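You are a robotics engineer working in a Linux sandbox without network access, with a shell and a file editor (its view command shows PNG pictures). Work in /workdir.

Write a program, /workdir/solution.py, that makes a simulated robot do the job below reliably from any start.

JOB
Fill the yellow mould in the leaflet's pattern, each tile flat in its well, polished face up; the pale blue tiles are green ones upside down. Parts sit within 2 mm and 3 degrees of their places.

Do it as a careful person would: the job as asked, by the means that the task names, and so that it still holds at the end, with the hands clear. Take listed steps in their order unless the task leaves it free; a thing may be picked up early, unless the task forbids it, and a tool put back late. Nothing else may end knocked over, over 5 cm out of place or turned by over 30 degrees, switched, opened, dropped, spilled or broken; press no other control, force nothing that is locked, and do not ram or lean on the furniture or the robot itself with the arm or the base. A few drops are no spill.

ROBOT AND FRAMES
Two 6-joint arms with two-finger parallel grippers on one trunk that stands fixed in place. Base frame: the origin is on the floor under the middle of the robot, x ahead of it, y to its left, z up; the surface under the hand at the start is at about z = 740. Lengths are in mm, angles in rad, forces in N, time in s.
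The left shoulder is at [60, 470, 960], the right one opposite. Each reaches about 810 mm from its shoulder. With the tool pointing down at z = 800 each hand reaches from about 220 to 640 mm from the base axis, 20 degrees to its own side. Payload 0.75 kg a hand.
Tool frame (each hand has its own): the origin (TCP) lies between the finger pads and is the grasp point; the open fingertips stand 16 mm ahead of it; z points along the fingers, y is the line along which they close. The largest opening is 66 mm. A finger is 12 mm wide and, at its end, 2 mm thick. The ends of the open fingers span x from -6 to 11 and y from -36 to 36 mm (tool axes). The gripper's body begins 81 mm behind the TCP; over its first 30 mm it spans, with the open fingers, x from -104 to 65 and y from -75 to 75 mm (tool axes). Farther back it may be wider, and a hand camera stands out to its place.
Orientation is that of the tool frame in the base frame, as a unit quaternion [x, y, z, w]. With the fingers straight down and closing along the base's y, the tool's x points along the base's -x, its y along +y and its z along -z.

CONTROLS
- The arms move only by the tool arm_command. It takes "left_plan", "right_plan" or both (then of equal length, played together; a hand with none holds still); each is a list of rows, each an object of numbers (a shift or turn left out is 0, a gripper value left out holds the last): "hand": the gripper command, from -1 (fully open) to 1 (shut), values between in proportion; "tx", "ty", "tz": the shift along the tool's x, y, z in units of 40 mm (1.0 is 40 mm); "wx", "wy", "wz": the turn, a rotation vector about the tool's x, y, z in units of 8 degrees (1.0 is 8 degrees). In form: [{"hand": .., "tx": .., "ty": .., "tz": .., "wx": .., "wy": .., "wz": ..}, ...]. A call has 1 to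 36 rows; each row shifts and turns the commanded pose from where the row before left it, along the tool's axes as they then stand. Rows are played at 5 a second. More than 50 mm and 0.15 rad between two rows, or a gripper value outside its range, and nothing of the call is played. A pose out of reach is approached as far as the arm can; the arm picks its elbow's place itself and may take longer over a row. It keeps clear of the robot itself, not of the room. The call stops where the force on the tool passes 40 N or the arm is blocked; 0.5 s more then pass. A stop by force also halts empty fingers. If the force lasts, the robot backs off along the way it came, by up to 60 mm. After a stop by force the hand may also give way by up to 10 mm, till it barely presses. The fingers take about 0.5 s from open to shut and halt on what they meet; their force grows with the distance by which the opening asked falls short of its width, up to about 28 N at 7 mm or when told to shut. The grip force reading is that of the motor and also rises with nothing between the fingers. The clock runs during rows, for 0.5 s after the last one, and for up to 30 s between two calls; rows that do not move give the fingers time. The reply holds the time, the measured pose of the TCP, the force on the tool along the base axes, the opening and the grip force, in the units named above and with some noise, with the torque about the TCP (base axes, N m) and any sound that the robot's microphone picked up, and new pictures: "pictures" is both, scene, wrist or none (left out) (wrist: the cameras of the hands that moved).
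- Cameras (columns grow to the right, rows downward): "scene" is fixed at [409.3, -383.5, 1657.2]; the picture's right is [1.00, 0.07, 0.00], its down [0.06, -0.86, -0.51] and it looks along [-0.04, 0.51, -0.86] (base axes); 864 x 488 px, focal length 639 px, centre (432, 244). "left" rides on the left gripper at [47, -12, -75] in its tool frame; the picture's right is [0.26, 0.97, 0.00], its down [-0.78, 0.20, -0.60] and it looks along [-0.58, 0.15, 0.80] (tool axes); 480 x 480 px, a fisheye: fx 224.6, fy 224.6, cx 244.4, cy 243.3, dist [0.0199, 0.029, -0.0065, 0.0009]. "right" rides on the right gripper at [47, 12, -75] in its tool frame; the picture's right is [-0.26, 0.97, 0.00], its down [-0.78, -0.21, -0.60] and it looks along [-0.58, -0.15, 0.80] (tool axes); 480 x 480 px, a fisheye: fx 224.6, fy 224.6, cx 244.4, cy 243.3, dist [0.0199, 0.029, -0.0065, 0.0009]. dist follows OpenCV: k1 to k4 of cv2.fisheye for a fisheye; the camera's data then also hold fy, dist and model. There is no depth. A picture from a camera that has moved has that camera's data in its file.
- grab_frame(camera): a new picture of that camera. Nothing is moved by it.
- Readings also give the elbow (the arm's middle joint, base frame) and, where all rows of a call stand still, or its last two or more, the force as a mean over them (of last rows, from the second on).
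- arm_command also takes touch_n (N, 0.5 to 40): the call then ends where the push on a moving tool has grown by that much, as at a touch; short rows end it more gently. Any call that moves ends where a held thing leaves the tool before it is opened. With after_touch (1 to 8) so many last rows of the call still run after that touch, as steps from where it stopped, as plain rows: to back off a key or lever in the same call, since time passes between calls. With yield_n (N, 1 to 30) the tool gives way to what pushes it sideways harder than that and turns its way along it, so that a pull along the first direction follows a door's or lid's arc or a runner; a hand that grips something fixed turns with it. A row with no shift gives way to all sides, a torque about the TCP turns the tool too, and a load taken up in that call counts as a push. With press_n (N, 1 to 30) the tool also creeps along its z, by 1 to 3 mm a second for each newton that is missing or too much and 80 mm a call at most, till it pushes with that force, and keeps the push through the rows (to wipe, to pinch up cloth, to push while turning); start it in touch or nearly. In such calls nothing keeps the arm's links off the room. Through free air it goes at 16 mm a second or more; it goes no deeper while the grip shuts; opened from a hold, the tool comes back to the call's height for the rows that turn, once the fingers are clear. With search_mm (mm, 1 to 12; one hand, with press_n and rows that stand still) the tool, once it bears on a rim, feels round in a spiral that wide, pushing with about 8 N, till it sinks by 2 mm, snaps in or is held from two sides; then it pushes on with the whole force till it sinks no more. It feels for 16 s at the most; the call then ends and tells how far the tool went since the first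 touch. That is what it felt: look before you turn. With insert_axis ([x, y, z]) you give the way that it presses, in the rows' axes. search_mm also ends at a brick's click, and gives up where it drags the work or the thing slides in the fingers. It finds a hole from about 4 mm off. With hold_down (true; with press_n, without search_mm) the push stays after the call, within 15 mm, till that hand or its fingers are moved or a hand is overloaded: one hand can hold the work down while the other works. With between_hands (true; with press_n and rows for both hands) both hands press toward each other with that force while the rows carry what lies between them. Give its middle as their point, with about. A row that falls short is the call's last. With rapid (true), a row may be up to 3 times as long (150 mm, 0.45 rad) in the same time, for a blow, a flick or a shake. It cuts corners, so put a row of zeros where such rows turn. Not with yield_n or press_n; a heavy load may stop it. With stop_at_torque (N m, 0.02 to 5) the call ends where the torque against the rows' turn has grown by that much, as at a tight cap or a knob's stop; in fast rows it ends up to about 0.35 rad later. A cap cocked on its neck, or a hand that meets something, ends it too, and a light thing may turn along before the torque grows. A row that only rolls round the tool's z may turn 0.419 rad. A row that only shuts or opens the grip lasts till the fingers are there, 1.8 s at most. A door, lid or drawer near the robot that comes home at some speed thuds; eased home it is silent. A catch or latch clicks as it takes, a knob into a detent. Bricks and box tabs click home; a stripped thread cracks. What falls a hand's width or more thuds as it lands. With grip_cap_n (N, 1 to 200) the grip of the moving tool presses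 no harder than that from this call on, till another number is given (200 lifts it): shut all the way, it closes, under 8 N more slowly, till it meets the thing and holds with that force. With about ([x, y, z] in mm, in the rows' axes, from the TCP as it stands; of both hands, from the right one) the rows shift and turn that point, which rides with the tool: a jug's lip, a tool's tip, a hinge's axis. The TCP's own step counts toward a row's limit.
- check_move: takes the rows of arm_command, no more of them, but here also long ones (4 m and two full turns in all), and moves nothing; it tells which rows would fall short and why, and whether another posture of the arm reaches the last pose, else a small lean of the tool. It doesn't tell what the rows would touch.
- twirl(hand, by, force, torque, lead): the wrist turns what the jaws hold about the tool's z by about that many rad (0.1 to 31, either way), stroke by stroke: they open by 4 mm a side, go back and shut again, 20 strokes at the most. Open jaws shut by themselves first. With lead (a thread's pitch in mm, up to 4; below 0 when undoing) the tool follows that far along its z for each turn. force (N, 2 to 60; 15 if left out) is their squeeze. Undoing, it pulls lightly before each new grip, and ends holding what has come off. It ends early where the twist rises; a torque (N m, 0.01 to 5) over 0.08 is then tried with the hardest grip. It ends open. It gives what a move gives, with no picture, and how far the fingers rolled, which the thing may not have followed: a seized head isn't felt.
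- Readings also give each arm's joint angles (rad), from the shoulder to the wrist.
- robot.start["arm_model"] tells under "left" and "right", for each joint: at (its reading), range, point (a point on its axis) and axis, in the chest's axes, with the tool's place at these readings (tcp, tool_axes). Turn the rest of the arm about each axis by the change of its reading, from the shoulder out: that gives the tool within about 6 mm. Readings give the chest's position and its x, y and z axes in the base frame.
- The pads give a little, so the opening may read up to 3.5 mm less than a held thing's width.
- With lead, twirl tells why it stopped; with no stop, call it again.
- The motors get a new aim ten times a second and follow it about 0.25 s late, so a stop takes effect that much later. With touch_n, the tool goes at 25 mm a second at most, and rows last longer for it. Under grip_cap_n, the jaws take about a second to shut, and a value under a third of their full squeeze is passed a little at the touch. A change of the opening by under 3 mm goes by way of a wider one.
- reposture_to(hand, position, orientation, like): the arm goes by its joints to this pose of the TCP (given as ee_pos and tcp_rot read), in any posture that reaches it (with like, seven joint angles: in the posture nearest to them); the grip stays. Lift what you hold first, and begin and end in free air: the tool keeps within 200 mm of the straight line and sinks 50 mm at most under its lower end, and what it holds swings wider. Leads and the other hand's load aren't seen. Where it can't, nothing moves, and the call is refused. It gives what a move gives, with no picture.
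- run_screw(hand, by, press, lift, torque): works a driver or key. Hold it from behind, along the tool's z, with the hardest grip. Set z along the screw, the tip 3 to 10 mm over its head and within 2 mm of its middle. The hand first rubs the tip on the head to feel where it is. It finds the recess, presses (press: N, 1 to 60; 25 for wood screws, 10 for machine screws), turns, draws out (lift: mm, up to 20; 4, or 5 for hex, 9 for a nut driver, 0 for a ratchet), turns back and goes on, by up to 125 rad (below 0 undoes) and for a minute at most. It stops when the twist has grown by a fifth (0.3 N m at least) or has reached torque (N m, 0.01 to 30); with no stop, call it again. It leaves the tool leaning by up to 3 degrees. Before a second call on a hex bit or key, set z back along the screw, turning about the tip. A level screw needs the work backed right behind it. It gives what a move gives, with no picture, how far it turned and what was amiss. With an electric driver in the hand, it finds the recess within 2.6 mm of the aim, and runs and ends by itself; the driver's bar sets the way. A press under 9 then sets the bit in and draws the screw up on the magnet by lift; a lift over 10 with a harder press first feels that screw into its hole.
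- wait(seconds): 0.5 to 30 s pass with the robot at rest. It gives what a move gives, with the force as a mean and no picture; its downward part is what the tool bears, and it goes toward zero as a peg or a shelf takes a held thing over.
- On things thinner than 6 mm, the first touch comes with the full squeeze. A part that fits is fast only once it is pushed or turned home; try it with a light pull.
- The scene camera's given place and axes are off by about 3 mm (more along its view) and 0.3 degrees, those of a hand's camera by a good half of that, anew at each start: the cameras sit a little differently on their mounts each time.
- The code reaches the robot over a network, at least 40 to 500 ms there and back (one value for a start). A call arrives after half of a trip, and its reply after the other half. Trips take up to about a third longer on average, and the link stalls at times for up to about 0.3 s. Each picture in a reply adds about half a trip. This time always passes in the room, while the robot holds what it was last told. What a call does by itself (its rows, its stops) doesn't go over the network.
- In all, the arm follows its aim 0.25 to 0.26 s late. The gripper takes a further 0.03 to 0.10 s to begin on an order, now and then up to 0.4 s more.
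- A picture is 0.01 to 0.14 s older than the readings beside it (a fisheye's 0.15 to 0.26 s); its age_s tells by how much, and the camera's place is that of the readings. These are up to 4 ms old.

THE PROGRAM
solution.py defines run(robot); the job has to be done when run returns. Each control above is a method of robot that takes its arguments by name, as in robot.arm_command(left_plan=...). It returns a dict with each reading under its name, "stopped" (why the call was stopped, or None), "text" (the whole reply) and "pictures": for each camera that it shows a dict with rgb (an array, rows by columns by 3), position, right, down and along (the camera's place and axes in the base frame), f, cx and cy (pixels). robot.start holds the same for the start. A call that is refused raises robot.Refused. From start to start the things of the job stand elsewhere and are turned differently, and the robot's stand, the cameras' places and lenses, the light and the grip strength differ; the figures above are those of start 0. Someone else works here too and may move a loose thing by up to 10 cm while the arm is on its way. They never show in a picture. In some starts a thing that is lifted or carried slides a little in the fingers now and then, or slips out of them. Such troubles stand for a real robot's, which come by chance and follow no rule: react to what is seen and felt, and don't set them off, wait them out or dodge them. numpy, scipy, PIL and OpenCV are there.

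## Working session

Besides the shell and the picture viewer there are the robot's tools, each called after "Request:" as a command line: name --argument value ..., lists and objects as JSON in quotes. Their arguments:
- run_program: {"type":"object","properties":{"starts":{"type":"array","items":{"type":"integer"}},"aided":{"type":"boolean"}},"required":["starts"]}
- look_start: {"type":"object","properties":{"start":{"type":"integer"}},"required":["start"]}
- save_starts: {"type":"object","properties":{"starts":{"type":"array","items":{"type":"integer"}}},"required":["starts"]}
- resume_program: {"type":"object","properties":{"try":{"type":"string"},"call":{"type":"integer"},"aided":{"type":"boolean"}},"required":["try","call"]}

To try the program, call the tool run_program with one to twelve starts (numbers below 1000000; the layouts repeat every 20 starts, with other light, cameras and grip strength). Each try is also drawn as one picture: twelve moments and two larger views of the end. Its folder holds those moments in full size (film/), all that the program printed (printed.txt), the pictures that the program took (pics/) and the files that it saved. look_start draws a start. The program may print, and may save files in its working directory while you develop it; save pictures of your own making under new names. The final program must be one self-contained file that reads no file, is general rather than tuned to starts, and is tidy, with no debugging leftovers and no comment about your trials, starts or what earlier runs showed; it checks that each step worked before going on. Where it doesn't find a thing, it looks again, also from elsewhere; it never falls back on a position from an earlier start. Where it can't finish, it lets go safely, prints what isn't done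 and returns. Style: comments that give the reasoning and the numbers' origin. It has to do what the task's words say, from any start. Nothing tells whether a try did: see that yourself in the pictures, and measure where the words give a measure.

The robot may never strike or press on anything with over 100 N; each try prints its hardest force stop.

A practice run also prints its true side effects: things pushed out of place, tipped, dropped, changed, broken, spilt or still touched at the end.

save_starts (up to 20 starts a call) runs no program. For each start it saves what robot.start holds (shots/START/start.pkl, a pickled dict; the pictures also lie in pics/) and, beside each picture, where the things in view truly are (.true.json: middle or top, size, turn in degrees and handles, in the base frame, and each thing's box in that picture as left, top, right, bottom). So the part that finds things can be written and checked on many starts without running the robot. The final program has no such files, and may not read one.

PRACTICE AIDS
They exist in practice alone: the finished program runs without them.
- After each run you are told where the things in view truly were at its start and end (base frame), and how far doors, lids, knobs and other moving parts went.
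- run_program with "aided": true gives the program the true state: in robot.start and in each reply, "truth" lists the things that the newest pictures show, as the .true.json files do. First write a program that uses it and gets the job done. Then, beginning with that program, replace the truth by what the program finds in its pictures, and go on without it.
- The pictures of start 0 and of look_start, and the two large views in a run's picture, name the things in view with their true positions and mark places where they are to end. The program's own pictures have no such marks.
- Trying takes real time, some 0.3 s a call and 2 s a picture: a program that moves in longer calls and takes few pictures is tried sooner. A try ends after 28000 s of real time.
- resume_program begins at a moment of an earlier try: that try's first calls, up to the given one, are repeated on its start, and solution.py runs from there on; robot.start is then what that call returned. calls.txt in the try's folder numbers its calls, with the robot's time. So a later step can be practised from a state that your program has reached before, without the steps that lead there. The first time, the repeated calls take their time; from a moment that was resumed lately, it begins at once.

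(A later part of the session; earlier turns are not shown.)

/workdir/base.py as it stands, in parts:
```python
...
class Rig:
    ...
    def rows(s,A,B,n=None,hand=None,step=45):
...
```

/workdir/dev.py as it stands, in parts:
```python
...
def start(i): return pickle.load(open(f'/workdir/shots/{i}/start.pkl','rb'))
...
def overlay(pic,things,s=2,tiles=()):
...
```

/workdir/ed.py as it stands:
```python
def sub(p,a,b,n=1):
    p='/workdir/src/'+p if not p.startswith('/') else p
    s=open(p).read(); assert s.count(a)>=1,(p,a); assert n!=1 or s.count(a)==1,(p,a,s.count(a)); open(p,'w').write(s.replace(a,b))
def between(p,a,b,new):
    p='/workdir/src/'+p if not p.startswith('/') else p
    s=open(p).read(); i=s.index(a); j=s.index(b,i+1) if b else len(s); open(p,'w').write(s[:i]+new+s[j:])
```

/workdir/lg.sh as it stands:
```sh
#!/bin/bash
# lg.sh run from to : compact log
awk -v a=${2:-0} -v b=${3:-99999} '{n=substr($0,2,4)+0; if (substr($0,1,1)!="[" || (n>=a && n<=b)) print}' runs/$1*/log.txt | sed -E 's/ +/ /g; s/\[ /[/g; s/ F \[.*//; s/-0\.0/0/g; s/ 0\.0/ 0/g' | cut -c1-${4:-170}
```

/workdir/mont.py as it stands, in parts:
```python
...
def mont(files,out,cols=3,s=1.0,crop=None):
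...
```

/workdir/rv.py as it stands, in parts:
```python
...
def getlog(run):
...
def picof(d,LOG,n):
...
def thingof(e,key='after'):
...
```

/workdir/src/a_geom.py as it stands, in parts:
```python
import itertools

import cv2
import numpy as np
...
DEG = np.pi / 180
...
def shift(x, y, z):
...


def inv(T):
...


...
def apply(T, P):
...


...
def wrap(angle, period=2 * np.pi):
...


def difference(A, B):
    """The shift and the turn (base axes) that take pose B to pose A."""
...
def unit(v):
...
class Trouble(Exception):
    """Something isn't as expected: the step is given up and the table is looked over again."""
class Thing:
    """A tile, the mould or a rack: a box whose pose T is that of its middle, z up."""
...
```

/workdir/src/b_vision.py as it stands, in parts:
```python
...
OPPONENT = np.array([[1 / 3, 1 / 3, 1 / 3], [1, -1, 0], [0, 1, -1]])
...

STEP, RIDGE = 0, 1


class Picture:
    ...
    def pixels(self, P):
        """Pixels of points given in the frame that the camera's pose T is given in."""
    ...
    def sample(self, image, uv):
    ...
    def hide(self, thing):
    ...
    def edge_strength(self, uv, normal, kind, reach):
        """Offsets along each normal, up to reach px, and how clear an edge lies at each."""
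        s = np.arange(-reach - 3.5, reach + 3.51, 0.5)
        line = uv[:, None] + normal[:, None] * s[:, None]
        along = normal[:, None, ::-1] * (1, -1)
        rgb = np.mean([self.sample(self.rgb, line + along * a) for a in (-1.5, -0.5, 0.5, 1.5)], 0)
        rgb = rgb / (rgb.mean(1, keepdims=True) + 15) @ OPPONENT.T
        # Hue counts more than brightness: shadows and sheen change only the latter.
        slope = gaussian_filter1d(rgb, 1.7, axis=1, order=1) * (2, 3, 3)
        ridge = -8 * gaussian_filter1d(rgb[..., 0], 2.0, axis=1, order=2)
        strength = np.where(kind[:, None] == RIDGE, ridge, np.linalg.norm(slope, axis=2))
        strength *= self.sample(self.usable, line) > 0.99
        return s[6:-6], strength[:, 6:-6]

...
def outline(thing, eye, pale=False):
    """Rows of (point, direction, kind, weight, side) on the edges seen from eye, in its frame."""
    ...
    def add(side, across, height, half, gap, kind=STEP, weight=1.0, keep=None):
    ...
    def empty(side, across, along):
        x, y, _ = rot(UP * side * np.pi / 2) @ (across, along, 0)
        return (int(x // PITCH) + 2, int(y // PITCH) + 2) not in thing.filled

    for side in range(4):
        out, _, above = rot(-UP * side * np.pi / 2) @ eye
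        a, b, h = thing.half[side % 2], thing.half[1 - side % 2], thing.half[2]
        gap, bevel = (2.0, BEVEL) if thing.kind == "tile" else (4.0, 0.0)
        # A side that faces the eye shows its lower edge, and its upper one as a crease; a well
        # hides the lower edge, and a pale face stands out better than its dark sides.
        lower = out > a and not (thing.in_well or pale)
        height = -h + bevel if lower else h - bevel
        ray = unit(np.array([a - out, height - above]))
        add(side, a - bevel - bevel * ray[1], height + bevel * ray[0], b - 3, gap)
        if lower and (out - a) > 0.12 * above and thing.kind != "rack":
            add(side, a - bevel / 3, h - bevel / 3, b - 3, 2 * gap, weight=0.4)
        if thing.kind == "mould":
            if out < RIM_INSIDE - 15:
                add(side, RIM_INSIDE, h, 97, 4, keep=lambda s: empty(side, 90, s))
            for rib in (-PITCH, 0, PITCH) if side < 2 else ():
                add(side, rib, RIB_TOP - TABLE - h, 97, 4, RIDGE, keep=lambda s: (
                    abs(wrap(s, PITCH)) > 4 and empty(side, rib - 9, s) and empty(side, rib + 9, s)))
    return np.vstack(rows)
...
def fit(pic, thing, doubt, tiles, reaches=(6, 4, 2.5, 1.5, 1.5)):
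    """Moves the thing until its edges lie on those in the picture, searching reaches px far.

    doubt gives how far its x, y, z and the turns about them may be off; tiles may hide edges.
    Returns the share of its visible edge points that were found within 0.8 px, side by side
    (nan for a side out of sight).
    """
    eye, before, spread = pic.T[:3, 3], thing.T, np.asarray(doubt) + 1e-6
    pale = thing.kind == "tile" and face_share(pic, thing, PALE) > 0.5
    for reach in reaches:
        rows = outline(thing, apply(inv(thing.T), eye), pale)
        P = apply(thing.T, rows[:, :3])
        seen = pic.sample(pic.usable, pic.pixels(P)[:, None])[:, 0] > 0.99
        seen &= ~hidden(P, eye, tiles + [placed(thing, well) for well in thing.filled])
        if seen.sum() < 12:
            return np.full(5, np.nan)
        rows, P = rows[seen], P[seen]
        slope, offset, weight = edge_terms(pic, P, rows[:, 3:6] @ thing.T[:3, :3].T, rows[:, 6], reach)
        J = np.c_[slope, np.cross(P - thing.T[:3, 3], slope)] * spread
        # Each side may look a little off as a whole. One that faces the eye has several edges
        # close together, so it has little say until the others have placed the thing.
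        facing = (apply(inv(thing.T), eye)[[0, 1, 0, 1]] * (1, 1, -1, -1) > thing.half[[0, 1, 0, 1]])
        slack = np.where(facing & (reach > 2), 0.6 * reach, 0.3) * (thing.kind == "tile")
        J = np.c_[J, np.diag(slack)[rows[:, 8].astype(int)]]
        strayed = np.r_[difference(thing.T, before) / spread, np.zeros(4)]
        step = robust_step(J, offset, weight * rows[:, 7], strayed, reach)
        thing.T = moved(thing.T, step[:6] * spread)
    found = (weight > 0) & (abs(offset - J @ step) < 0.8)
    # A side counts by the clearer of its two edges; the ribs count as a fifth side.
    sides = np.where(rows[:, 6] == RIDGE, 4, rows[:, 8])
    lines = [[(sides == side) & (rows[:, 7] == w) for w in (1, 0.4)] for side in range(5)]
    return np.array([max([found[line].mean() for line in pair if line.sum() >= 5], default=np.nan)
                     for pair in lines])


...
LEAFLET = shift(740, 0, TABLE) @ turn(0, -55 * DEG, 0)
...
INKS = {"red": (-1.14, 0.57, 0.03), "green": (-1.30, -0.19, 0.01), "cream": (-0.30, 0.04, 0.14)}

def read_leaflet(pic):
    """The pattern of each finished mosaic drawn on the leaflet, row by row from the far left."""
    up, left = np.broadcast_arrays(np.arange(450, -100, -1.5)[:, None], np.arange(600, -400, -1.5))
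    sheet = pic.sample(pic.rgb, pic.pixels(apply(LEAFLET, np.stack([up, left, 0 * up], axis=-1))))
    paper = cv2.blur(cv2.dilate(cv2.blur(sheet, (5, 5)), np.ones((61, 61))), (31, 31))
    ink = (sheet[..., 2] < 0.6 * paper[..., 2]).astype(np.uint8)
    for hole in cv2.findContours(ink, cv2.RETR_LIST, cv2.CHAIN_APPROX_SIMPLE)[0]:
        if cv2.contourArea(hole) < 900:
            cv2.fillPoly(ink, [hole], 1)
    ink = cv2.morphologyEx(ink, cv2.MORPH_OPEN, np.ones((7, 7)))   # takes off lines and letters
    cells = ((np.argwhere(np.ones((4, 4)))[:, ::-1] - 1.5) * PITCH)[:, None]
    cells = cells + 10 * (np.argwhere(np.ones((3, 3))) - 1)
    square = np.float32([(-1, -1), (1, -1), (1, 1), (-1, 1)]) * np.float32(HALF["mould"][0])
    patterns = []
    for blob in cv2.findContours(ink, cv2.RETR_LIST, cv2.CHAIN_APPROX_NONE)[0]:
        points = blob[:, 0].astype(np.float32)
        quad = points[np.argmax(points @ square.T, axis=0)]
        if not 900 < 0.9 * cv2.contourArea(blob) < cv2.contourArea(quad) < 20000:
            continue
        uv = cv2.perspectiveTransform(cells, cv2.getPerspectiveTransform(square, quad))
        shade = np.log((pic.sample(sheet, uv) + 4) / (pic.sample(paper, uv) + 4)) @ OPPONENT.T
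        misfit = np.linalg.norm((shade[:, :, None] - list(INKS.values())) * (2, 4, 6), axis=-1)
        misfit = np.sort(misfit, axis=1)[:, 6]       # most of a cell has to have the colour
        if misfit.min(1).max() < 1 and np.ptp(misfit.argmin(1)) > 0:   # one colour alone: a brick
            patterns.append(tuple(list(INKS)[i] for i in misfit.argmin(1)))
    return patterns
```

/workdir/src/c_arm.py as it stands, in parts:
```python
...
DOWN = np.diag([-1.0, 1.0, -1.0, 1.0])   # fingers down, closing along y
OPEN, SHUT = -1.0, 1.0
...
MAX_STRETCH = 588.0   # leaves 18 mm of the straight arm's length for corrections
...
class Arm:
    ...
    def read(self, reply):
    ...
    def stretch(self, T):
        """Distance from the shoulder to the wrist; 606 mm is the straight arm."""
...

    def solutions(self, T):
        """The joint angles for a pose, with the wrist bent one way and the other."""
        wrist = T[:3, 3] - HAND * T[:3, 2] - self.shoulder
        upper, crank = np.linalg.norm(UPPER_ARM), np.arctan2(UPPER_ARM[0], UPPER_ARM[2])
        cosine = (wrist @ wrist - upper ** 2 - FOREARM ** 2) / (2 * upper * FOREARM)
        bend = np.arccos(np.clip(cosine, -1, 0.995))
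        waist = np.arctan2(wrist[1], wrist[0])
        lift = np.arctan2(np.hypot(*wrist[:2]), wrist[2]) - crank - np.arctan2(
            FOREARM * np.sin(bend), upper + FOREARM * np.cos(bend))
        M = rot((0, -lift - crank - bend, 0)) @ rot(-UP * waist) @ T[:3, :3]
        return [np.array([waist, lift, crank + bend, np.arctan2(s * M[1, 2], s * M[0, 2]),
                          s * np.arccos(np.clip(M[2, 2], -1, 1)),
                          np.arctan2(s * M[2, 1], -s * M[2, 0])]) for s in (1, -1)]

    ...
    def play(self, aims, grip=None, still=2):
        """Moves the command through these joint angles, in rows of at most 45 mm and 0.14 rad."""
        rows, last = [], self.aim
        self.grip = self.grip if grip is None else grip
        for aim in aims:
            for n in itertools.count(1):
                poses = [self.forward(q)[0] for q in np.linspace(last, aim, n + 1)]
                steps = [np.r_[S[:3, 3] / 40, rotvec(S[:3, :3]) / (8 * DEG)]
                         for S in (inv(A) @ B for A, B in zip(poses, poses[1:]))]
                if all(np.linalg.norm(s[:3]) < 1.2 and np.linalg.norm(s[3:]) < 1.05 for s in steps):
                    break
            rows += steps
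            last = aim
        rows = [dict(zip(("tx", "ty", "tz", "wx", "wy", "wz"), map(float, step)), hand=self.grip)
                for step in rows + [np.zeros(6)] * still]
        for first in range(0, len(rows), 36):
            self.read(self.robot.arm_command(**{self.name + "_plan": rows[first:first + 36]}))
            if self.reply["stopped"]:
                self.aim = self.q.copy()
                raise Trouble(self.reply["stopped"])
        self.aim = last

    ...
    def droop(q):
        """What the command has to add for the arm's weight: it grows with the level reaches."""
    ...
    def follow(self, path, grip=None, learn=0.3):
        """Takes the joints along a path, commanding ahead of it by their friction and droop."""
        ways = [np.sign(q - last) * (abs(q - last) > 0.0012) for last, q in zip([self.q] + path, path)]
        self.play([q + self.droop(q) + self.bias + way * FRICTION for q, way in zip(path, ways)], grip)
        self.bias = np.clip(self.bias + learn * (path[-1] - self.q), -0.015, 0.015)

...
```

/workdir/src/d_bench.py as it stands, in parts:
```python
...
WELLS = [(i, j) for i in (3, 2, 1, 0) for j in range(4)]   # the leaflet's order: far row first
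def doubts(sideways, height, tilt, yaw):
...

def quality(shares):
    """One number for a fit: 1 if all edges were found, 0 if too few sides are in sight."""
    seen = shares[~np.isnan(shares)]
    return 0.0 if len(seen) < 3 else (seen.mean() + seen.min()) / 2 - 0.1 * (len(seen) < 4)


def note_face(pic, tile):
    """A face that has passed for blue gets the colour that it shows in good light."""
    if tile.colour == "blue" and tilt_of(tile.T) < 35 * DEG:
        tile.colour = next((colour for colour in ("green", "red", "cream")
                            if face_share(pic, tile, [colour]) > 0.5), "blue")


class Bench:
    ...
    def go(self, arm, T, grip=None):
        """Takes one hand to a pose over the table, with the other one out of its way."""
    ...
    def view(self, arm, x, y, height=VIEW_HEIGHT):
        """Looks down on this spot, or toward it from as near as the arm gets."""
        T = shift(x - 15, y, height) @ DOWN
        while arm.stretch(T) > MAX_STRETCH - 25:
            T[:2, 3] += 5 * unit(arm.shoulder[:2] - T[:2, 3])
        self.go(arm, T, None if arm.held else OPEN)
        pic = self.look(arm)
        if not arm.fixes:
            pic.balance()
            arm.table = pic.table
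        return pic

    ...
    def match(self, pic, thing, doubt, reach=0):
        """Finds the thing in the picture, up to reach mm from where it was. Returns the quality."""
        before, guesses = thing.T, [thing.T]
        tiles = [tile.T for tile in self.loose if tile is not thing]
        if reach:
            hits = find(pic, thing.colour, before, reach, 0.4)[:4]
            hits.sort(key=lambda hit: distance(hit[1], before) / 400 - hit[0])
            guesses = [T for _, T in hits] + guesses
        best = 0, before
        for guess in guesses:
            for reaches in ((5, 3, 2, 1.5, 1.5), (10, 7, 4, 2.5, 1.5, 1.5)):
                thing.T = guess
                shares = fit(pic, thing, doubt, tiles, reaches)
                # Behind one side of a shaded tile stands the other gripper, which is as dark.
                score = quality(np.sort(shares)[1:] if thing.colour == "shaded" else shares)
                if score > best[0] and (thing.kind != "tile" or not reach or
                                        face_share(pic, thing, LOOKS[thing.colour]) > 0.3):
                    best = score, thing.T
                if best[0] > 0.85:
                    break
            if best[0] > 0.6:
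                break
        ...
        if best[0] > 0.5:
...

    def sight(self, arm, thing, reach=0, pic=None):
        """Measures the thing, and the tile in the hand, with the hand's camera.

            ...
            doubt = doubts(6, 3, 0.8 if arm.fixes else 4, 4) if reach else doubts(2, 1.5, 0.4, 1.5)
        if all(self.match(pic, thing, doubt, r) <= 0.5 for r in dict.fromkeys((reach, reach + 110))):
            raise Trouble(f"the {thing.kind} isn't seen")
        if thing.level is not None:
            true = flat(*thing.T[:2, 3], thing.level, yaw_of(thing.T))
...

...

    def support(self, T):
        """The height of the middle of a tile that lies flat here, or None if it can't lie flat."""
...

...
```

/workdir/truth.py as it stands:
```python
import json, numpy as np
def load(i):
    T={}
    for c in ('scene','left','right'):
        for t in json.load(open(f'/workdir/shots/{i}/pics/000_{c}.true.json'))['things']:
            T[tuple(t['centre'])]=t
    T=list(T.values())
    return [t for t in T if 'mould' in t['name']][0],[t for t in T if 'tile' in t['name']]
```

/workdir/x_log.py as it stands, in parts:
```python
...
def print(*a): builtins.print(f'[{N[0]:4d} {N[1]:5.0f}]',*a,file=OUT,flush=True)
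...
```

```bash
cd /workdir && cat > t35.py <<'E'
exec(open('/workdir/dev.py').read())
print(load(3)[0]); print(load(3)[1][0])
o=''
for i in range(20):
    t,ts=load(i); yaw=[v for k,v in t.items() if 'turn' in k or 'yaw' in k][0]
    ys=lambda side:np.median([wrap([v for k,v in x.items() if 'turn' in k or 'yaw' in k][0],90) for x in ts if (x['centre'][1]-t['centre'][1])*side>0])
    o+=f'{i}: m {yaw:.0f} racks {ys(1):.0f} {ys(-1):.0f}; '
print(o)
E
python3 t35.py
```

```text
{'name': 'sample mould', 'centre': [547.0, 121.0, 744.0], 'size': [220.0, 220.0, 8.0], 'yaw': 44.0, 'tilt': 0, 'foot_top_z': [740.0, 748.0], 'box': [375, 93, 494, 206]}
{'name': 'red mosaic tile', 'centre': [659.0, 352.0, 760.0], 'size': [48.0, 48.0, 8.0], 'yaw': -92.0, 'tilt': 0, 'foot_top_z': [756.0, 764.0]}
0: m 7 racks 14 -7; 1: m 98 racks -4 2; 2: m -7 racks 4 14; 3: m 44 racks -2 7; 4: m 86 racks -8 5; 5: m 93 racks 14 4; 6: m -104 racks -6 11; 7: m 178 racks 4 -10; 8: m 164 racks 1 -6; 9: m -173 racks -12 7; 10: m -52 racks 2 4; 11: m -8 racks -2 -4; 12: m 3 racks -8 3; 13: m 25 racks -5 5; 14: m 178 racks 2 -8; 15: m -86 racks 26 10; 16: m -98 racks 2 -12; 17: m -87 racks -3 -12; 18: m -104 racks -4 5; 19: m -84 racks 6 3; 
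```

Request:
look_start --start 3

```text
t: 0.0
left_ee_pos: [338.3, 102.3, 1016.4]
left_tcp_rot: [0.002, 1.0, 0.01, -0.007]
left_ft_force: [-0.1, -0.6, 0.2]
left_moment: [0.05, 0.01, -0.05]
left_gripper_width: 66.0
left_grasp_force: 0.0
left_joint angles: [0.923, 0.377, 0.0, 1.197, 0.0, 1.59, 0.92]
left_elbow: [160.1, 338.4, 1219.2]
right_ee_pos: [346.7, -232.4, 1032.6]
right_tcp_rot: [0.0, 1.0, -0.005, -0.008]
right_ft_force: [0.3, -0.2, 0.7]
right_moment: [0.0, 0.01, -0.04]
right_gripper_width: 66.1
right_grasp_force: 0.0
right_joint angles: [0.691, 0.059, 0.0, 1.59, 0.002, 1.511, 0.689]
right_elbow: [118.7, -421.4, 1255.4]
chest position: [-0.1, -0.1, 960.0]
chest axes: [[1.0, -0.0002, 0.0], [0.0002, 1.0, 0.0], [0.0, 0.0, 1.0]]
pictures: runs/013_start3/pics/000_scene.png, runs/013_start3/pics/000_right.png, runs/013_start3/pics/000_left.png
```

```bash
cd /workdir && python3 - <<'E'
import cv2
from mont import mont
a=cv2.imread('runs/013_start3/pics/000_scene.png'); b=cv2.imread('runs/013_start3/pics/000_left.png')
mont([cv2.resize(a,None,fx=1.3,fy=1.3),cv2.resize(b,None,fx=1.32,fy=1.32)],'v/a.png',2,1)
E
```

```text
(no output)
```

View /workdir/v/a.png

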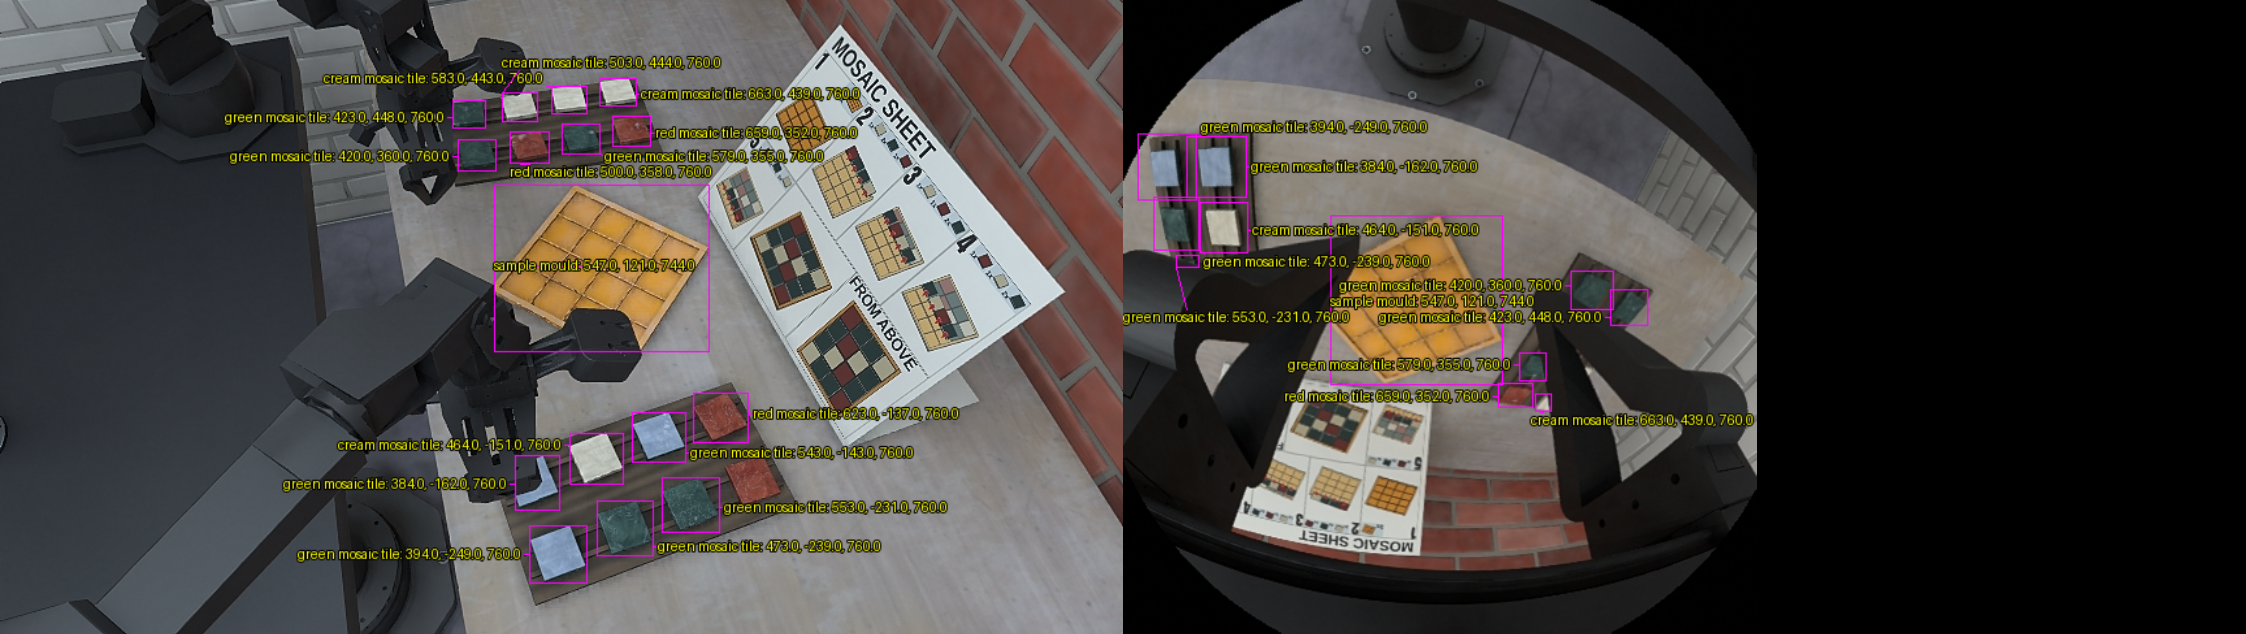

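```bash
cd /workdir && cat > t36.py <<'E'
exec(open('/workdir/dev.py').read())
import inspect
src=open('/workdir/src/b_vision.py').read(); src=src[src.index('def read_leaflet'):].replace("patterns.append(tuple(list(INKS)[i] for i in misfit.argmin(1)))","patterns.append(apply(LEAFLET,np.c_[450-1.5*quad[:,1],600-1.5*quad[:,0],np.zeros(4)]))")
exec(src)
for s in range(20):
    ps=[Picture(start(s)['pictures'][c]) for c in('scene','left')]; qs=[sorted(read_leaflet(p),key=lambda q:q[:,1].mean()) for p in ps]
    if min(map(len,qs))<2: continue
    P=[]
    for a,b in zip(np.vstack(qs[0]),np.vstack(qs[1])):
        e0,e1=ps[0].T[:3,3],ps[1].T[:3,3]; t=np.linalg.lstsq(np.c_[a-e0,e1-b],e1-e0,rcond=None)[0]; P.append(e0+t[0]*(a-e0))
    P=np.array(P); c=P.mean(0); n=np.linalg.svd(P-c)[2][2]; n*=np.sign(n[2])
    m,ts=load(s); foot=c[0]-(c[2]-740)*n[2]/-n[0]
    print(s,'panels',c.round(),'normal',n,'foot x',round(foot),'mould',m['centre'][:2],'far tile',max(t['centre'][0] for t in ts))
E
python3 t36.py
```

```text
0 panels [753. 184. 821.] normal [-0.83 -0.19  0.52] foot x 703 mould [412.0, 215.0] far tile 588.0
1 panels [725.  -3. 794.] normal [-0.84  0.02  0.53] foot x 691 mould [488.0, 98.0] far tile 586.0
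5 panels [795.   3. 806.] normal [-0.87 -0.12  0.47] foot x 760 mould [522.0, -9.0] far tile 650.0
6 panels [812. -49. 793.] normal [-0.89  0.08  0.46] foot x 784 mould [540.0, 97.0] far tile 655.0
7 panels [758.  87. 779.] normal [-0.84  0.1   0.54] foot x 733 mould [418.0, 126.0] far tile 616.0
8 panels [693. 100. 781.] normal [-0.89 -0.03  0.46] foot x 672 mould [400.0, 114.0] far tile 549.0
9 panels [623.  30. 836.] normal [-0.7  -0.09  0.71] foot x 525 mould [400.0, 109.0] far tile 545.0
10 panels [784. 133. 812.] normal [-0.82 -0.04  0.58] foot x 733 mould [456.0, 95.0] far tile 664.0
14 panels [696. 168. 811.] normal [-0.86 -0.12  0.5 ] foot x 655 mould [400.0, 224.0] far tile 524.0
16 panels [743. 232. 803.] normal [-0.88  0.01  0.47] foot x 709 mould [422.0, 198.0] far tile 584.0
17 panels [689.  68. 791.] normal [-0.87  0.09  0.49] foot x 661 mould [403.0, 102.0] far tile 549.0
```

```bash
cd /workdir && cp -r src src_012 && python3 - <<'E'
exec(open('/workdir/ed.py').read())
# ---- vision
sub('b_vision.py',"""        # A side that faces the eye shows its lower edge, and its upper one as a crease; a well
        # hides the lower edge, and a pale face stands out better than its dark sides.
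        lower = out > a and not (thing.in_well or pale)
""","""        # A side that faces the eye shows its lower edge, and its upper one as a crease; a pale
        # face stands out better than its dark sides. In a well, the wall's edge would mislead.
        lower = out > a and not pale
        if thing.in_well and out > a + 3:
            continue
""")
sub('b_vision.py',"""    Returns the share of its visible edge points that were found within 0.8 px, side by side
    (nan for a side out of sight).
""","""    Returns the share of its visible edge points that were found within 0.8 px, for each side and
    for the ribs along each axis (nan for those out of sight).
""")
sub('b_vision.py',"np.full(5, np.nan)","np.full(6, np.nan)")
sub('b_vision.py',"""    # A side counts by the clearer of its two edges; the ribs count as a fifth side.
    sides = np.where(rows[:, 6] == RIDGE, 4, rows[:, 8])
    lines = [[(sides == side) & (rows[:, 7] == w) for w in (1, 0.4)] for side in range(5)]
""","""    # A side counts by the clearer of its two edges.
    sides = rows[:, 8] + 4 * (rows[:, 6] == RIDGE)
    lines = [[(sides == side) & (rows[:, 7] == w) for w in (1, 0.4)] for side in range(6)]
""")
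# ---- arm
sub('c_arm.py',"""            self.read(self.robot.arm_command(**{self.name + "_plan": rows[first:first + 36]}))
            if self.reply["stopped"]:
                self.aim = self.q.copy()
""","""            self.read(self.robot.arm_command(**{self.name + "_plan": rows[first:first + 36]}))
            if self.reply["stopped"]:
                # The command is now where the arm was, and the arm has since sunk below it.
                self.aim, self.bias = self.q + self.droop(self.q), np.zeros(6)
""")
sub('c_arm.py',"-0.015, 0.015)","-0.022, 0.022)")
sub('c_arm.py',"""    def solutions(self, T):""","""    def drawn_in(self, T, margin):
        \"\"\"T moved toward the shoulder as far as it takes to keep this margin of reach.\"\"\"
        while self.stretch(T) > MAX_STRETCH - margin:
            T = shift(*5 * unit(self.shoulder[:2] - T[:2, 3]), 0) @ T
        return T

    def solutions(self, T):""")
# ---- bench
between('d_bench.py',"def quality(shares):","def note_face",'''def quality(shares, least=3):
    """One number for a fit: 1 if all edges were found, 0 if too few of them are in sight."""
    seen = ~np.isnan(shares)
    if seen.sum() < least or not (seen[::2].any() and seen[1::2].any()):
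        return 0.0
    return (shares[seen].mean() + shares[seen].min()) / 2 - 0.1 * (seen.sum() < 4)


''')
sub('d_bench.py',"""        T = shift(x - 15, y, height) @ DOWN
        while arm.stretch(T) > MAX_STRETCH - 25:
            T[:2, 3] += 5 * unit(arm.shoulder[:2] - T[:2, 3])
        self.go(arm, T, None if arm.held else OPEN)
""","""        self.go(arm, arm.drawn_in(shift(x - 15, y, height) @ DOWN, 25), None if arm.held else OPEN)
""")
sub('d_bench.py',"""                # Behind one side of a shaded tile stands the other gripper, which is as dark.
                score = quality(np.sort(shares)[1:] if thing.colour == "shaded" else shares)
""","""                if thing.colour == "shaded":   # behind one side stands the other, equally dark hand
                    shares[np.argmin(np.nan_to_num(shares[:4], nan=-1))] = np.nan
                score = quality(shares, 3 if thing.kind == "tile" or reach > 30 else 2)
""")
sub('d_bench.py',"""        if all(self.match(pic, thing, doubt, r) <= 0.5 for r in dict.fromkeys((reach, reach + 110))):
            raise Trouble(f"the {thing.kind} isn't seen")
""","""        # Someone may have moved it by 10 cm. That far off, a tile could as well be another one.
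        reaches = [reach] if thing.kind == "tile" else [reach, reach + 110]
        if all(self.match(pic, thing, doubt, r) <= 0.5 for r in reaches):
            raise Trouble(f"the {thing.kind} isn't seen")
""")
sub('d_bench.py',"""    def support(self, T):""",'''    def read_pattern(self):
        """The colour for each well, once two drawings or two views of the leaflet agree."""
        places = ((430, 0), (430, 100), (430, -100), (380, 200), (380, -200), (480, 0))
        near = self.mould.T[1, 3]
        views = itertools.chain(
            (Picture(data) for data in self.robot.start["pictures"].values()),
            (self.view(self.left if near + y > 0 else self.right, x, near + y, 1000) for x, y in places))
        votes = Counter()
        for pic in views:
            votes.update(read_leaflet(pic))
            for pattern, count in votes.items():
                if count >= votes.total() - count + 2:
                    return dict(zip(WELLS, pattern))
        raise Trouble("the leaflet can't be read")

    def support(self, T):''')
sub('a_geom.py',"import itertools\n","import itertools\nfrom collections import Counter\n")
E
grep -n "WELLS = " src/d_bench.py; python3 t27.py 012_start7 19 218; python3 t27.py 012_start17 20;  python3 t27.py 012_start0 86
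```

```text
9:WELLS = [(i, j) for i in (3, 2, 1, 0) for j in range(4)]   # the leaflet's order: far row first
19 cream cream [495.00  48.00 761.00] was 0.00 now 0.95 [0.92 1.00 1.00 1.00  nan  nan] [-0.03 -0.02 -0.00]
19 mould mould [420.00 128.00 744.00] was 0.00 now 0.82 [1.00  nan  nan  nan 0.93 0.89] [0.12 0.20 0.34]
19 mould mould [420.00 128.00 744.00] was 0.08 now 0.82 [1.00  nan  nan  nan 0.93 0.89] [0.12 0.20 0.34]
218 green green [377.00  60.00 752.00] was 0.00 now 0.44 [0.11 1.00 1.00 1.00  nan  nan] [ 0.00 -0.00  0.00]
218 green green [377.00  60.00 752.00] was 0.86 now 0.00 [nan nan nan nan nan nan] [0.00 0.00 0.00]
218 mould mould [405.00 136.00 744.00] was 0.33 now 0.35 [0.94  nan 0.96 1.00 1.00 0.00] [-0.30 -0.08  0.21]
218 mould mould [405.00 136.00 744.00] was 0.33 now 0.35 [0.94  nan 0.96 1.00 1.00 0.00] [-0.30 -0.08  0.21]
20 cream cream [486.00  30.00 762.00] was 0.00 now 0.92 [1.00 1.00 0.88 1.00  nan  nan] [-0.04 -0.01  0.00]
20 mould mould [404.00 104.00 744.00] was 0.00 now 0.84 [1.00  nan  nan  nan 0.94 0.93] [ 0.19 -2.67 -0.07]
20 mould mould [404.00 104.00 744.00] was 0.00 now 0.84 [1.00  nan  nan  nan 0.94 0.93] [ 0.19 -2.67 -0.07]
86 red red [469.00 305.00 753.00] was 0.00 now 0.65 [0.91 0.54 1.00 0.57  nan  nan] [ 0.00 -0.02  0.01]
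86 red red [469.00 305.00 753.00] was 0.91 now 0.00 [nan nan nan nan nan nan] [0.00 0.00 0.00]
86 mould mould [408.00 218.00 744.00] was 0.00 now 0.87 [ nan 1.00  nan  nan 1.00 0.95] [-0.67  0.60 -0.07]
86 mould mould [408.00 218.00 744.00] was 0.00 now 0.87 [ nan 1.00  nan  nan 1.00 0.95] [-0.67  0.60 -0.07]
```

```bash
cd /workdir && cat > t30.py <<'E'
exec(open('/workdir/rv.py').read())
d,L=getlog('012_start7')
p=picof(d,L,218); e=[e for e in L if e['k']=='match' and e['n']==218][2]; p.T=e['cam']; t=thingof(e,'before')
print(fit(p,t,e['doubt'],[],(5,3,2,1.5,1.5)))
a=overlay(p,[t],3)[0:800,0:900]; b=overlay(p,[],3)[0:800,0:900]
mont([a,b],'v/a.png',2,0.8)
E
python3 t30.py
```

```text
[0.94  nan 1.   0.21 0.83 0.75]
```

View /workdir/v/a.png

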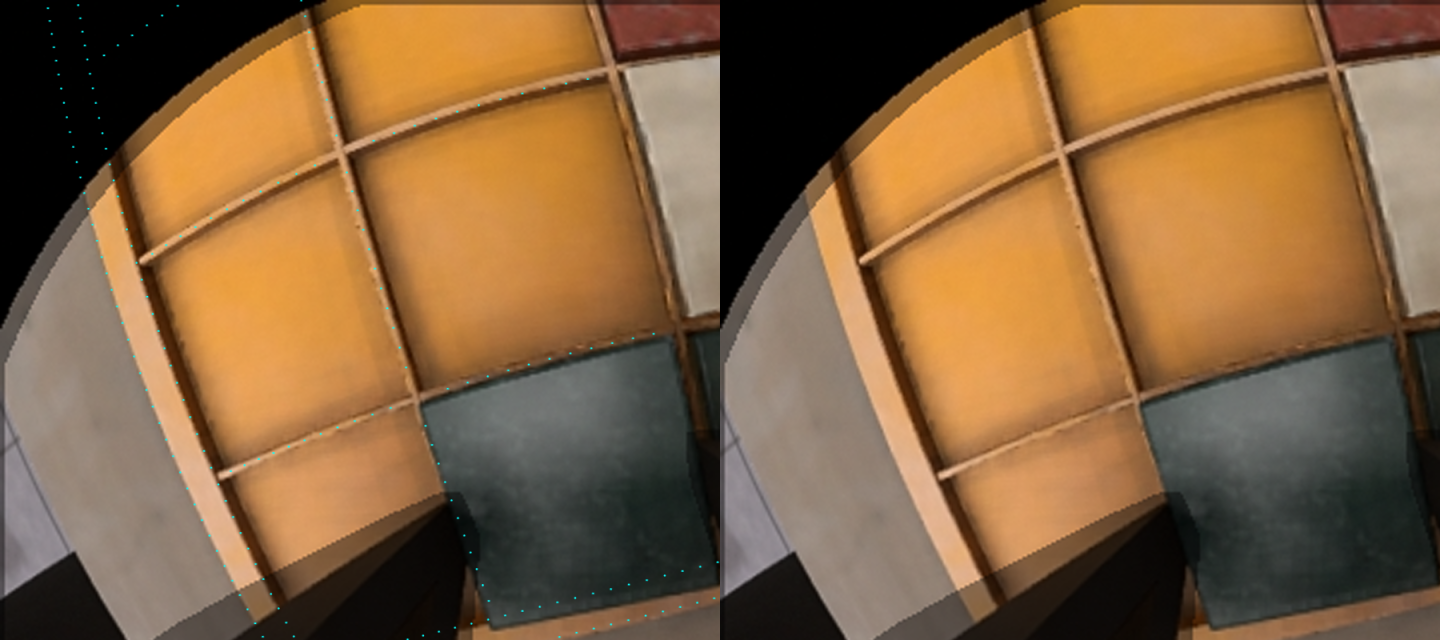

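```bash
cd /workdir && cat > t30.py <<'E'
exec(open('/workdir/rv.py').read())
d,L=getlog('012_start7')
p=picof(d,L,218); es=[e for e in L if e['k']=='match' and e['n']==218]; p.T=es[2]['cam']; p.hide(thingof(es[1])); e=es[2]
for R in ((5,3,2,1.5,1.5),(10,7,4,2.5,1.5,1.5)):
  for k in range(1,len(R)+1):
    t=thingof(e,'before'); s=fit(p,t,e['doubt'],[],R[:k]); print(R[k-1],s,difference(t.T,e['before'])[:3],difference(t.T,e['before'])[3:]/DEG)
mont([overlay(p,[t],3)[0:900,0:1440]],'v/a.png',1,0.9)
E
python3 t30.py
```

```text
5 [0.94  nan 1.   0.06 1.   0.67] [-0.16  0.85  0.31] [-0.17  0.07 -0.47]
3 [0.94  nan 1.   0.   1.   0.65] [-0.22  1.03  0.31] [-0.03  0.04 -0.39]
2 [0.94  nan 1.   0.   1.   0.59] [-0.23  0.99  0.34] [ 0.03  0.01 -0.42]
1.5 [0.94  nan 1.   0.   1.   0.59] [-0.23  0.97  0.36] [ 0.06 -0.   -0.43]
1.5 [0.94  nan 1.   0.   1.   0.61] [-0.23  0.97  0.36] [ 0.06 -0.   -0.43]
10 [0.81  nan 1.   0.06 1.   0.67] [-0.09  0.93  0.45] [-0.17  0.1  -0.42]
7 [0.94  nan 1.   0.07 1.   0.63] [-0.13  1.05  0.36] [-0.17  0.12 -0.34]
4 [0.94  nan 1.   0.   1.   0.64] [-0.21  1.13  0.28] [-0.09  0.08 -0.33]
2.5 [0.94  nan 1.   0.   1.   0.61] [-0.23  1.03  0.32] [ 0.    0.03 -0.4 ]
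1.5 [0.94  nan 1.   0.   1.   0.59] [-0.23  0.97  0.36] [ 0.06  0.   -0.43]
1.5 [0.94  nan 1.   0.   1.   0.61] [-0.23  0.97  0.36] [ 0.06 -0.   -0.43]
```

```bash
cd /workdir && cat > t30.py <<'E'
exec(open('/workdir/rv.py').read())
d,L=getlog('012_start7')
p=picof(d,L,218); es=[e for e in L if e['k']=='match' and e['n']==218]; p.T=es[2]['cam']; p.hide(thingof(es[1])); e=es[2]
for D in (doubts(3,3,2,2),doubts(6,6,5,4)):
  for R in ((5,3,2,1.5,1.5),(10,7,4,2.5,1.5,1.5),(14,10,7,4,2.5,1.5,1.5)):
    t=thingof(e,'before'); s=fit(p,t,D,[],R); print(s,difference(t.T,e['before'])[:3],difference(t.T,e['before'])[3:]/DEG)
mont([overlay(p,[t],3)[0:900,0:1440]],'v/a.png',1,0.9)
E
python3 t30.py; ./lg.sh 012_start7 208 218 140
```

```text
[0.94  nan 1.   0.   1.   0.61] [-0.22  0.96  0.39] [ 0.08 -0.01 -0.44]
[0.94  nan 1.   0.   1.   0.61] [-0.22  0.95  0.39] [ 0.09 -0.01 -0.44]
[0.94  nan 1.   0.   1.   0.61] [-0.22  0.96  0.39] [ 0.08 -0.01 -0.44]
[0.94  nan 1.   0.   1.   0.61] [-0.22  0.96  0.39] [ 0.09 -0.01 -0.44]
[0.94  nan 1.   0.   1.   0.61] [-0.22  0.96  0.39] [ 0.08 -0.01 -0.44]
[0.94  nan 1.   0.   1.   0.61] [-0.22  0.96  0.39] [ 0.08 -0.01 -0.44]
[208 389] match green held 0 0.86 [-0.6 0.5 0.3] [-1.9 -1.1 -0.2]
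[208 389] match mould 30 0.75 [1.5 -2.8 -2.2] [0.3 1.2 0.6]
[208 389] state [2.0 0.8] h 24.6 [-2.0 -2.5 -0.6] depth 4.1
[209 393] step [5.7 -3.8 -23.0] miss [2.0 -2.2 0.6] [-0.2 0.1 -0.7]
[210 394] step [-2.0 2.2 -0.6] miss [-0.4 1.7 0.9] [0.2 -0.1 -0.2]
[211 396] step [0.4 -1.7 -0.9] miss [-0.7 0.7 -0.1] [0 0 -0.2]
[212 396] match green held 0 0.86 [0 -1.0 -1.3] [1.6 0.4 0]
[212 396] match mould 0 0.77 [-0.2 -0.2 0.6] [0.0 -0.2 0]
[212 396] state [-1.9 -2.1] h 2.5 [1.6 0.6 -0.2] depth 2.7
[213 399] step [-0.1 0.9 -3.5] miss [0.1 0.2 1.2] [0 -0.3 0]
[214 400] step [-0.1 -0.2 -1.2] miss [0.2 0.9 0.5] [0.2 0.1 0.1]
[215 402] step [-4.2 3.1 -1.2] miss [5.1 -2.5 0.1] [-0.3 0 -0.3]
[216 403] step [-5.1 2.5 -0.1] miss [3.6 -2.3 -2.0] [-0.4 -0.1 -0.2]
[217 405] step [-3.6 2.3 2.0] miss [0.9 -1.8 -2.4] [-0.2 0.3 -0.5]
[218 405] match green held 0 0.86 [0.2 0.1 0.4] [1.0 0.2 0]
[218 405] match mould 0 0.33 [0.0 0 0] [0.0 0 0]
[218 405] match mould 110 0.33 [0.0 0 0] [0.0 0 0]
[218 405] trouble: the mould isn't seen
[218 405] recover
```

View /workdir/v/a.png

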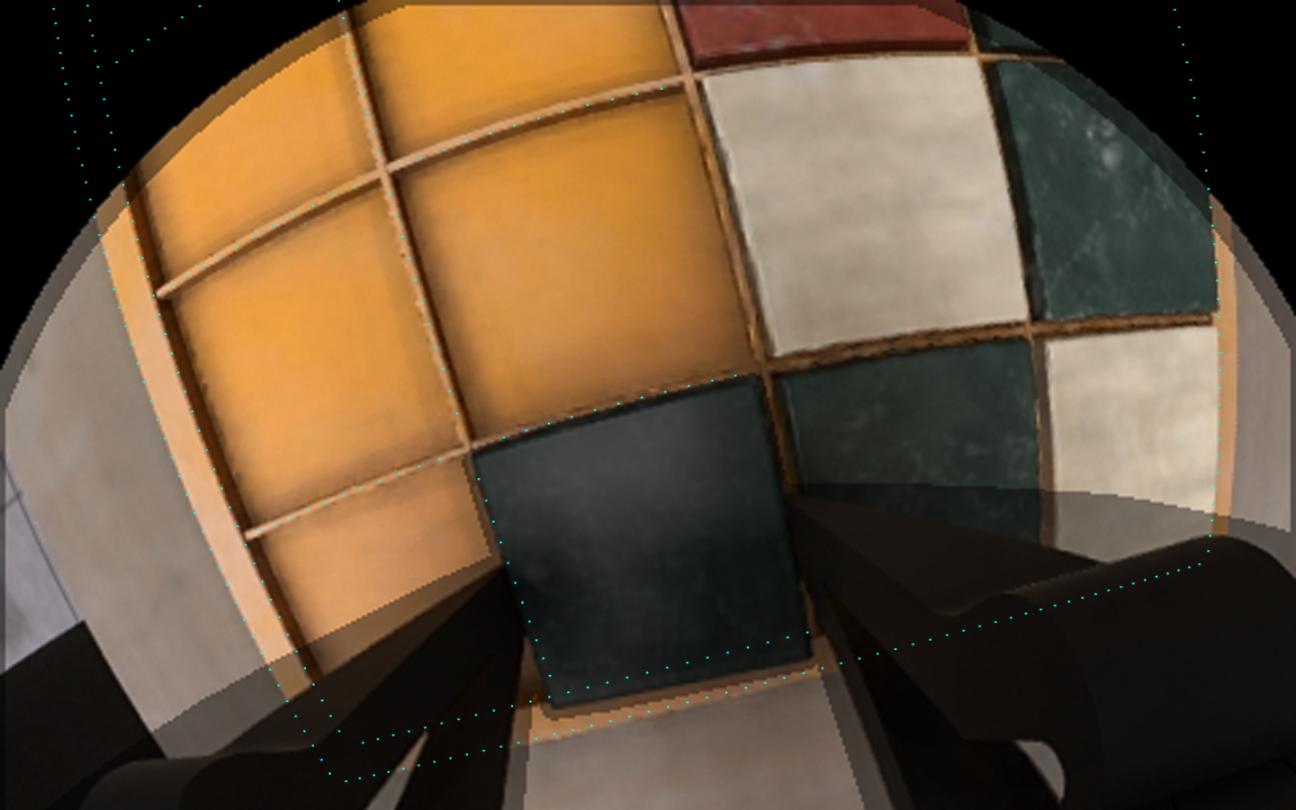

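```bash
cd /workdir && python3 - <<'E'
exec(open('/workdir/ed.py').read())
sub('b_vision.py',"STEP, RIDGE = 0, 1\n","STEP, RIDGE, RIM = 0, 1, 2   # kinds of edge: any change, a bright line, the end of the yellow\n")
sub('b_vision.py',"""        strength = np.where(kind[:, None] == RIDGE, ridge, np.linalg.norm(slope, axis=2))
""","""        strength = np.choose(kind[:, None].astype(int),
                             [np.linalg.norm(slope, axis=2), ridge, slope[..., 2]])
""")
sub('b_vision.py',"""        add(side, a - bevel - bevel * ray[1], height + bevel * ray[0], b - 3, gap)
""","""        add(side, a - bevel - bevel * ray[1], height + bevel * ray[0], b - 3, gap,
            RIM if thing.kind == "mould" else STEP)
""")
E
cat > t37.py <<'E'
# replays all mould matches of the runs
exec(open('/workdir/rv.py').read())
class B(Bench):
    def __init__(s): pass
b=B()
for run in sys.argv[1:]:
    d,L=getlog(run); o=''
    for n in sorted({e['n'] for e in L if e['k']=='match' and e['colour']=='mould'}):
        p=picof(d,L,n); es=[e for e in L if e['k']=='match' and e['n']==n]
        h=[e for e in es if e['held']]; e=[e for e in es if e['colour']=='mould'][0]; p.T=e['cam']
        if h: p.hide(thingof(h[-1]))
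        t=thingof(e,'before'); b.loose=[Thing('red',T) for T in e['loose']]
        s=b.match(p,t,e['doubt'],e['reach']); dd=difference(t.T,e['after'])
        o+=f" {n}:{e['score']:.2f}>{s:.2f}"+(f"{np.round(np.r_[dd[:3],dd[3:]/DEG],1)}" if abs(np.r_[dd[:3],dd[3:]/DEG*2]).max()>0.7 else '')
    print(run,o)
E
python3 t37.py 012_start7 012_start0
```

```text
012_start7  3:0.88>0.83[-0.1  0.   0.8  0.   0.1  0.1] 17:0.89>0.65[ 0.2  2.8  0.1  0.1 -0.  -0.2] 19:0.00>0.67 23:0.90>0.83[-0.1  0.   0.8  0.2  0.2 -0. ] 25:0.87>0.97 29:0.89>0.98 35:0.81>0.96 38:1.00>0.92 46:0.89>0.89 48:0.86>0.89 54:0.84>0.82 57:0.98>0.90 68:0.88>0.82 70:0.80>0.84 76:0.72>0.80 79:1.00>0.79 87:1.00>0.69 91:0.96>0.68 97:1.00>0.74 100:0.98>0.79 110:0.94>0.91 112:0.94>0.87 117:0.92>0.83 120:1.00>0.93 129:0.98>0.89 131:0.96>0.87 135:0.93>0.83 138:1.00>0.91 149:0.99>0.75 152:0.97>0.82 155:0.92>0.83 158:1.00>0.73 187:1.00>0.72 189:0.98>0.76 193:0.99>0.82 196:1.00>0.92 208:0.75>0.83[ 0.5 -0.4  3.6 -0.1 -1.5  0. ] 212:0.77>0.34 218:0.33>0.62[ 0.1  1.1  2.2 -0.4 -0.9 -0.2] 222:0.93>0.40[-0.3 -3.3 -0.8 -0.1  0.3  0.1] 236:0.70>0.89 240:0.95>0.71 246:0.98>0.70 251:0.79>0.67 258:0.97>0.71 262:0.77>0.76 267:0.81>0.67 270:0.79>0.87
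012_start0  3:0.91>0.84 18:0.89>0.99 21:0.86>0.98 26:0.81>0.97 29:1.00>1.00 40:0.86>0.99 44:0.83>0.89 48:0.87>0.94 51:0.98>0.89 59:0.90>0.91 61:0.81>0.91 65:0.81>0.88 68:1.00>0.85 77:0.65>0.77[-2.3 -0.5  0.   0.2 -0.7  1. ] 80:0.72>0.67 86:0.00>0.32 90:0.95>0.91 92:0.99>0.77 94:1.00>0.76 99:0.00>0.68[-0.5  1.9  0.4  0.1 -0.   0.3] 103:0.96>0.92 105:0.99>0.77 107:0.92>0.78 111:0.00>0.68[-1.1  0.7  0.6  0.1  0.   0.4]
```

```bash
cd /workdir && python3 - <<'E'
exec(open('/workdir/ed.py').read())
sub('b_vision.py',"""        strength = np.choose(kind[:, None].astype(int),
                             [np.linalg.norm(slope, axis=2), ridge, slope[..., 2]])
""","""        step = np.linalg.norm(slope, axis=2)
        strength = np.choose(kind[:, None].astype(int), [step, ridge, step * (slope[..., 2] > 0)])
""")
E
python3 t37.py 012_start7 012_start0; cat > t38.py <<'E'
exec(open('/workdir/rv.py').read())
d,L=getlog('012_start7')
for n in (79,91):
    p=picof(d,L,n); e=[e for e in L if e['k']=='match' and e['n']==n and e['colour']=='mould'][0]; p.T=e['cam']; t=thingof(e)
    rows=outline(t,apply(inv(t.T),p.T[:3,3]))
    for side in range(4):
        r=rows[(rows[:,8]==side)&(rows[:,6]==RIM)]; P=apply(t.T,r[:,:3]); uv=p.pixels(P); k=p.sample(p.usable,uv[:,None])[:,0]>0.99
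        if k.sum()<5: continue
        nr=unit((p.pixels(P+0.1*r[:,3:6]@t.T[:3,:3].T)-uv)[:,::-1]*(1,-1)); s=np.arange(-4,6.1,1)
        rgb=p.sample(p.rgb,(uv[:,None]+nr[:,None]*s[:,None])[k]).mean(0); o=rgb/rgb.mean()@OPPONENT.T
        print(n,side,r[0,2].round(1),k.sum(),'I',o[:,0],'GB',o[:,2])
E
python3 t38.py
```

```text
012_start7  3:0.88>0.85 17:0.89>0.99 19:0.00>0.82 23:0.90>0.87 25:0.87>0.97 29:0.89>0.99 35:0.81>0.91 38:1.00>1.00 46:0.89>0.98 48:0.86>0.95 54:0.84>0.90 57:0.98>0.98 68:0.88>0.98 70:0.80>0.88 76:0.72>0.80 79:1.00>1.00 87:1.00>1.00 91:0.96>0.96 97:1.00>1.00 100:0.98>0.98 110:0.94>0.94 112:0.94>0.94 117:0.92>0.92 120:1.00>1.00 129:0.98>0.98 131:0.96>0.93 135:0.93>0.89 138:1.00>1.00 149:0.99>0.99 152:0.97>0.96 155:0.92>0.84 158:1.00>1.00 187:1.00>1.00 189:0.98>0.96 193:0.99>0.98 196:1.00>1.00 208:0.75>1.00[ 0.5 -0.4  3.5 -0.1 -1.6  0. ] 212:0.77>0.99[ 0.5 -0.   2.7 -0.4 -1.2  0.2] 218:0.33>0.97[ 0.2  1.1  2.6 -0.2 -1.1 -0.3] 222:0.93>0.89 236:0.70>0.67 240:0.95>0.78 246:0.98>0.74 251:0.79>0.65 258:0.97>0.75 262:0.77>0.67 267:0.81>0.67 270:0.79>0.78
012_start0  3:0.91>0.85 18:0.89>0.99 21:0.86>0.96 26:0.81>0.92 29:1.00>1.00 40:0.86>0.97 44:0.83>0.86 48:0.87>0.95 51:0.98>0.98 59:0.90>1.00 61:0.81>0.90 65:0.81>0.86 68:1.00>1.00 77:0.65>1.00[-2.3 -0.5  0.   0.2 -0.6  0.9] 80:0.72>0.71 86:0.00>0.87 90:0.95>0.92 92:0.99>0.99 94:1.00>1.00 99:0.00>0.90[-0.5  1.7  0.1 -0.  -0.1  0.3] 103:0.96>0.94 105:0.99>0.99 107:0.92>0.93 111:0.00>0.84[-1.1  0.5  0.3  0.1 -0.1  0.4]
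79 0 4.0 20 I [0.86 0.84 0.81 0.8  0.95 1.13 1.15 1.12 1.11 1.11 1.11] GB [0.12 0.12 0.13 0.19 0.3  0.41 0.47 0.49 0.48 0.47 0.46]
79 1 4.0 25 I [0.79 0.77 0.75 0.75 0.99 1.17 1.16 1.15 1.15 1.16 1.16] GB [0.11 0.11 0.13 0.19 0.29 0.38 0.42 0.43 0.43 0.42 0.42]
79 3 4.0 21 I [0.93 0.93 0.92 0.9  0.99 1.07 1.05 1.05 1.05 1.04 1.08] GB [0.1  0.1  0.12 0.18 0.29 0.4  0.46 0.47 0.47 0.45 0.41]
91 0 4.0 28 I [0.93 0.92 0.91 0.9  0.98 1.08 1.07 1.06 1.05 1.05 1.05] GB [0.14 0.14 0.14 0.17 0.24 0.3  0.34 0.34 0.35 0.34 0.33]
91 1 4.0 23 I [0.72 0.71 0.68 0.7  0.96 1.2  1.22 1.21 1.21 1.2  1.2 ] GB [0.1  0.1  0.12 0.18 0.29 0.38 0.42 0.43 0.43 0.43 0.43]
91 3 4.0 8 I [0.9  0.9  0.89 0.87 0.91 0.98 0.97 0.99 1.17 1.22 1.2 ] GB [0.1  0.1  0.11 0.15 0.24 0.34 0.38 0.36 0.31 0.26 0.24]
```

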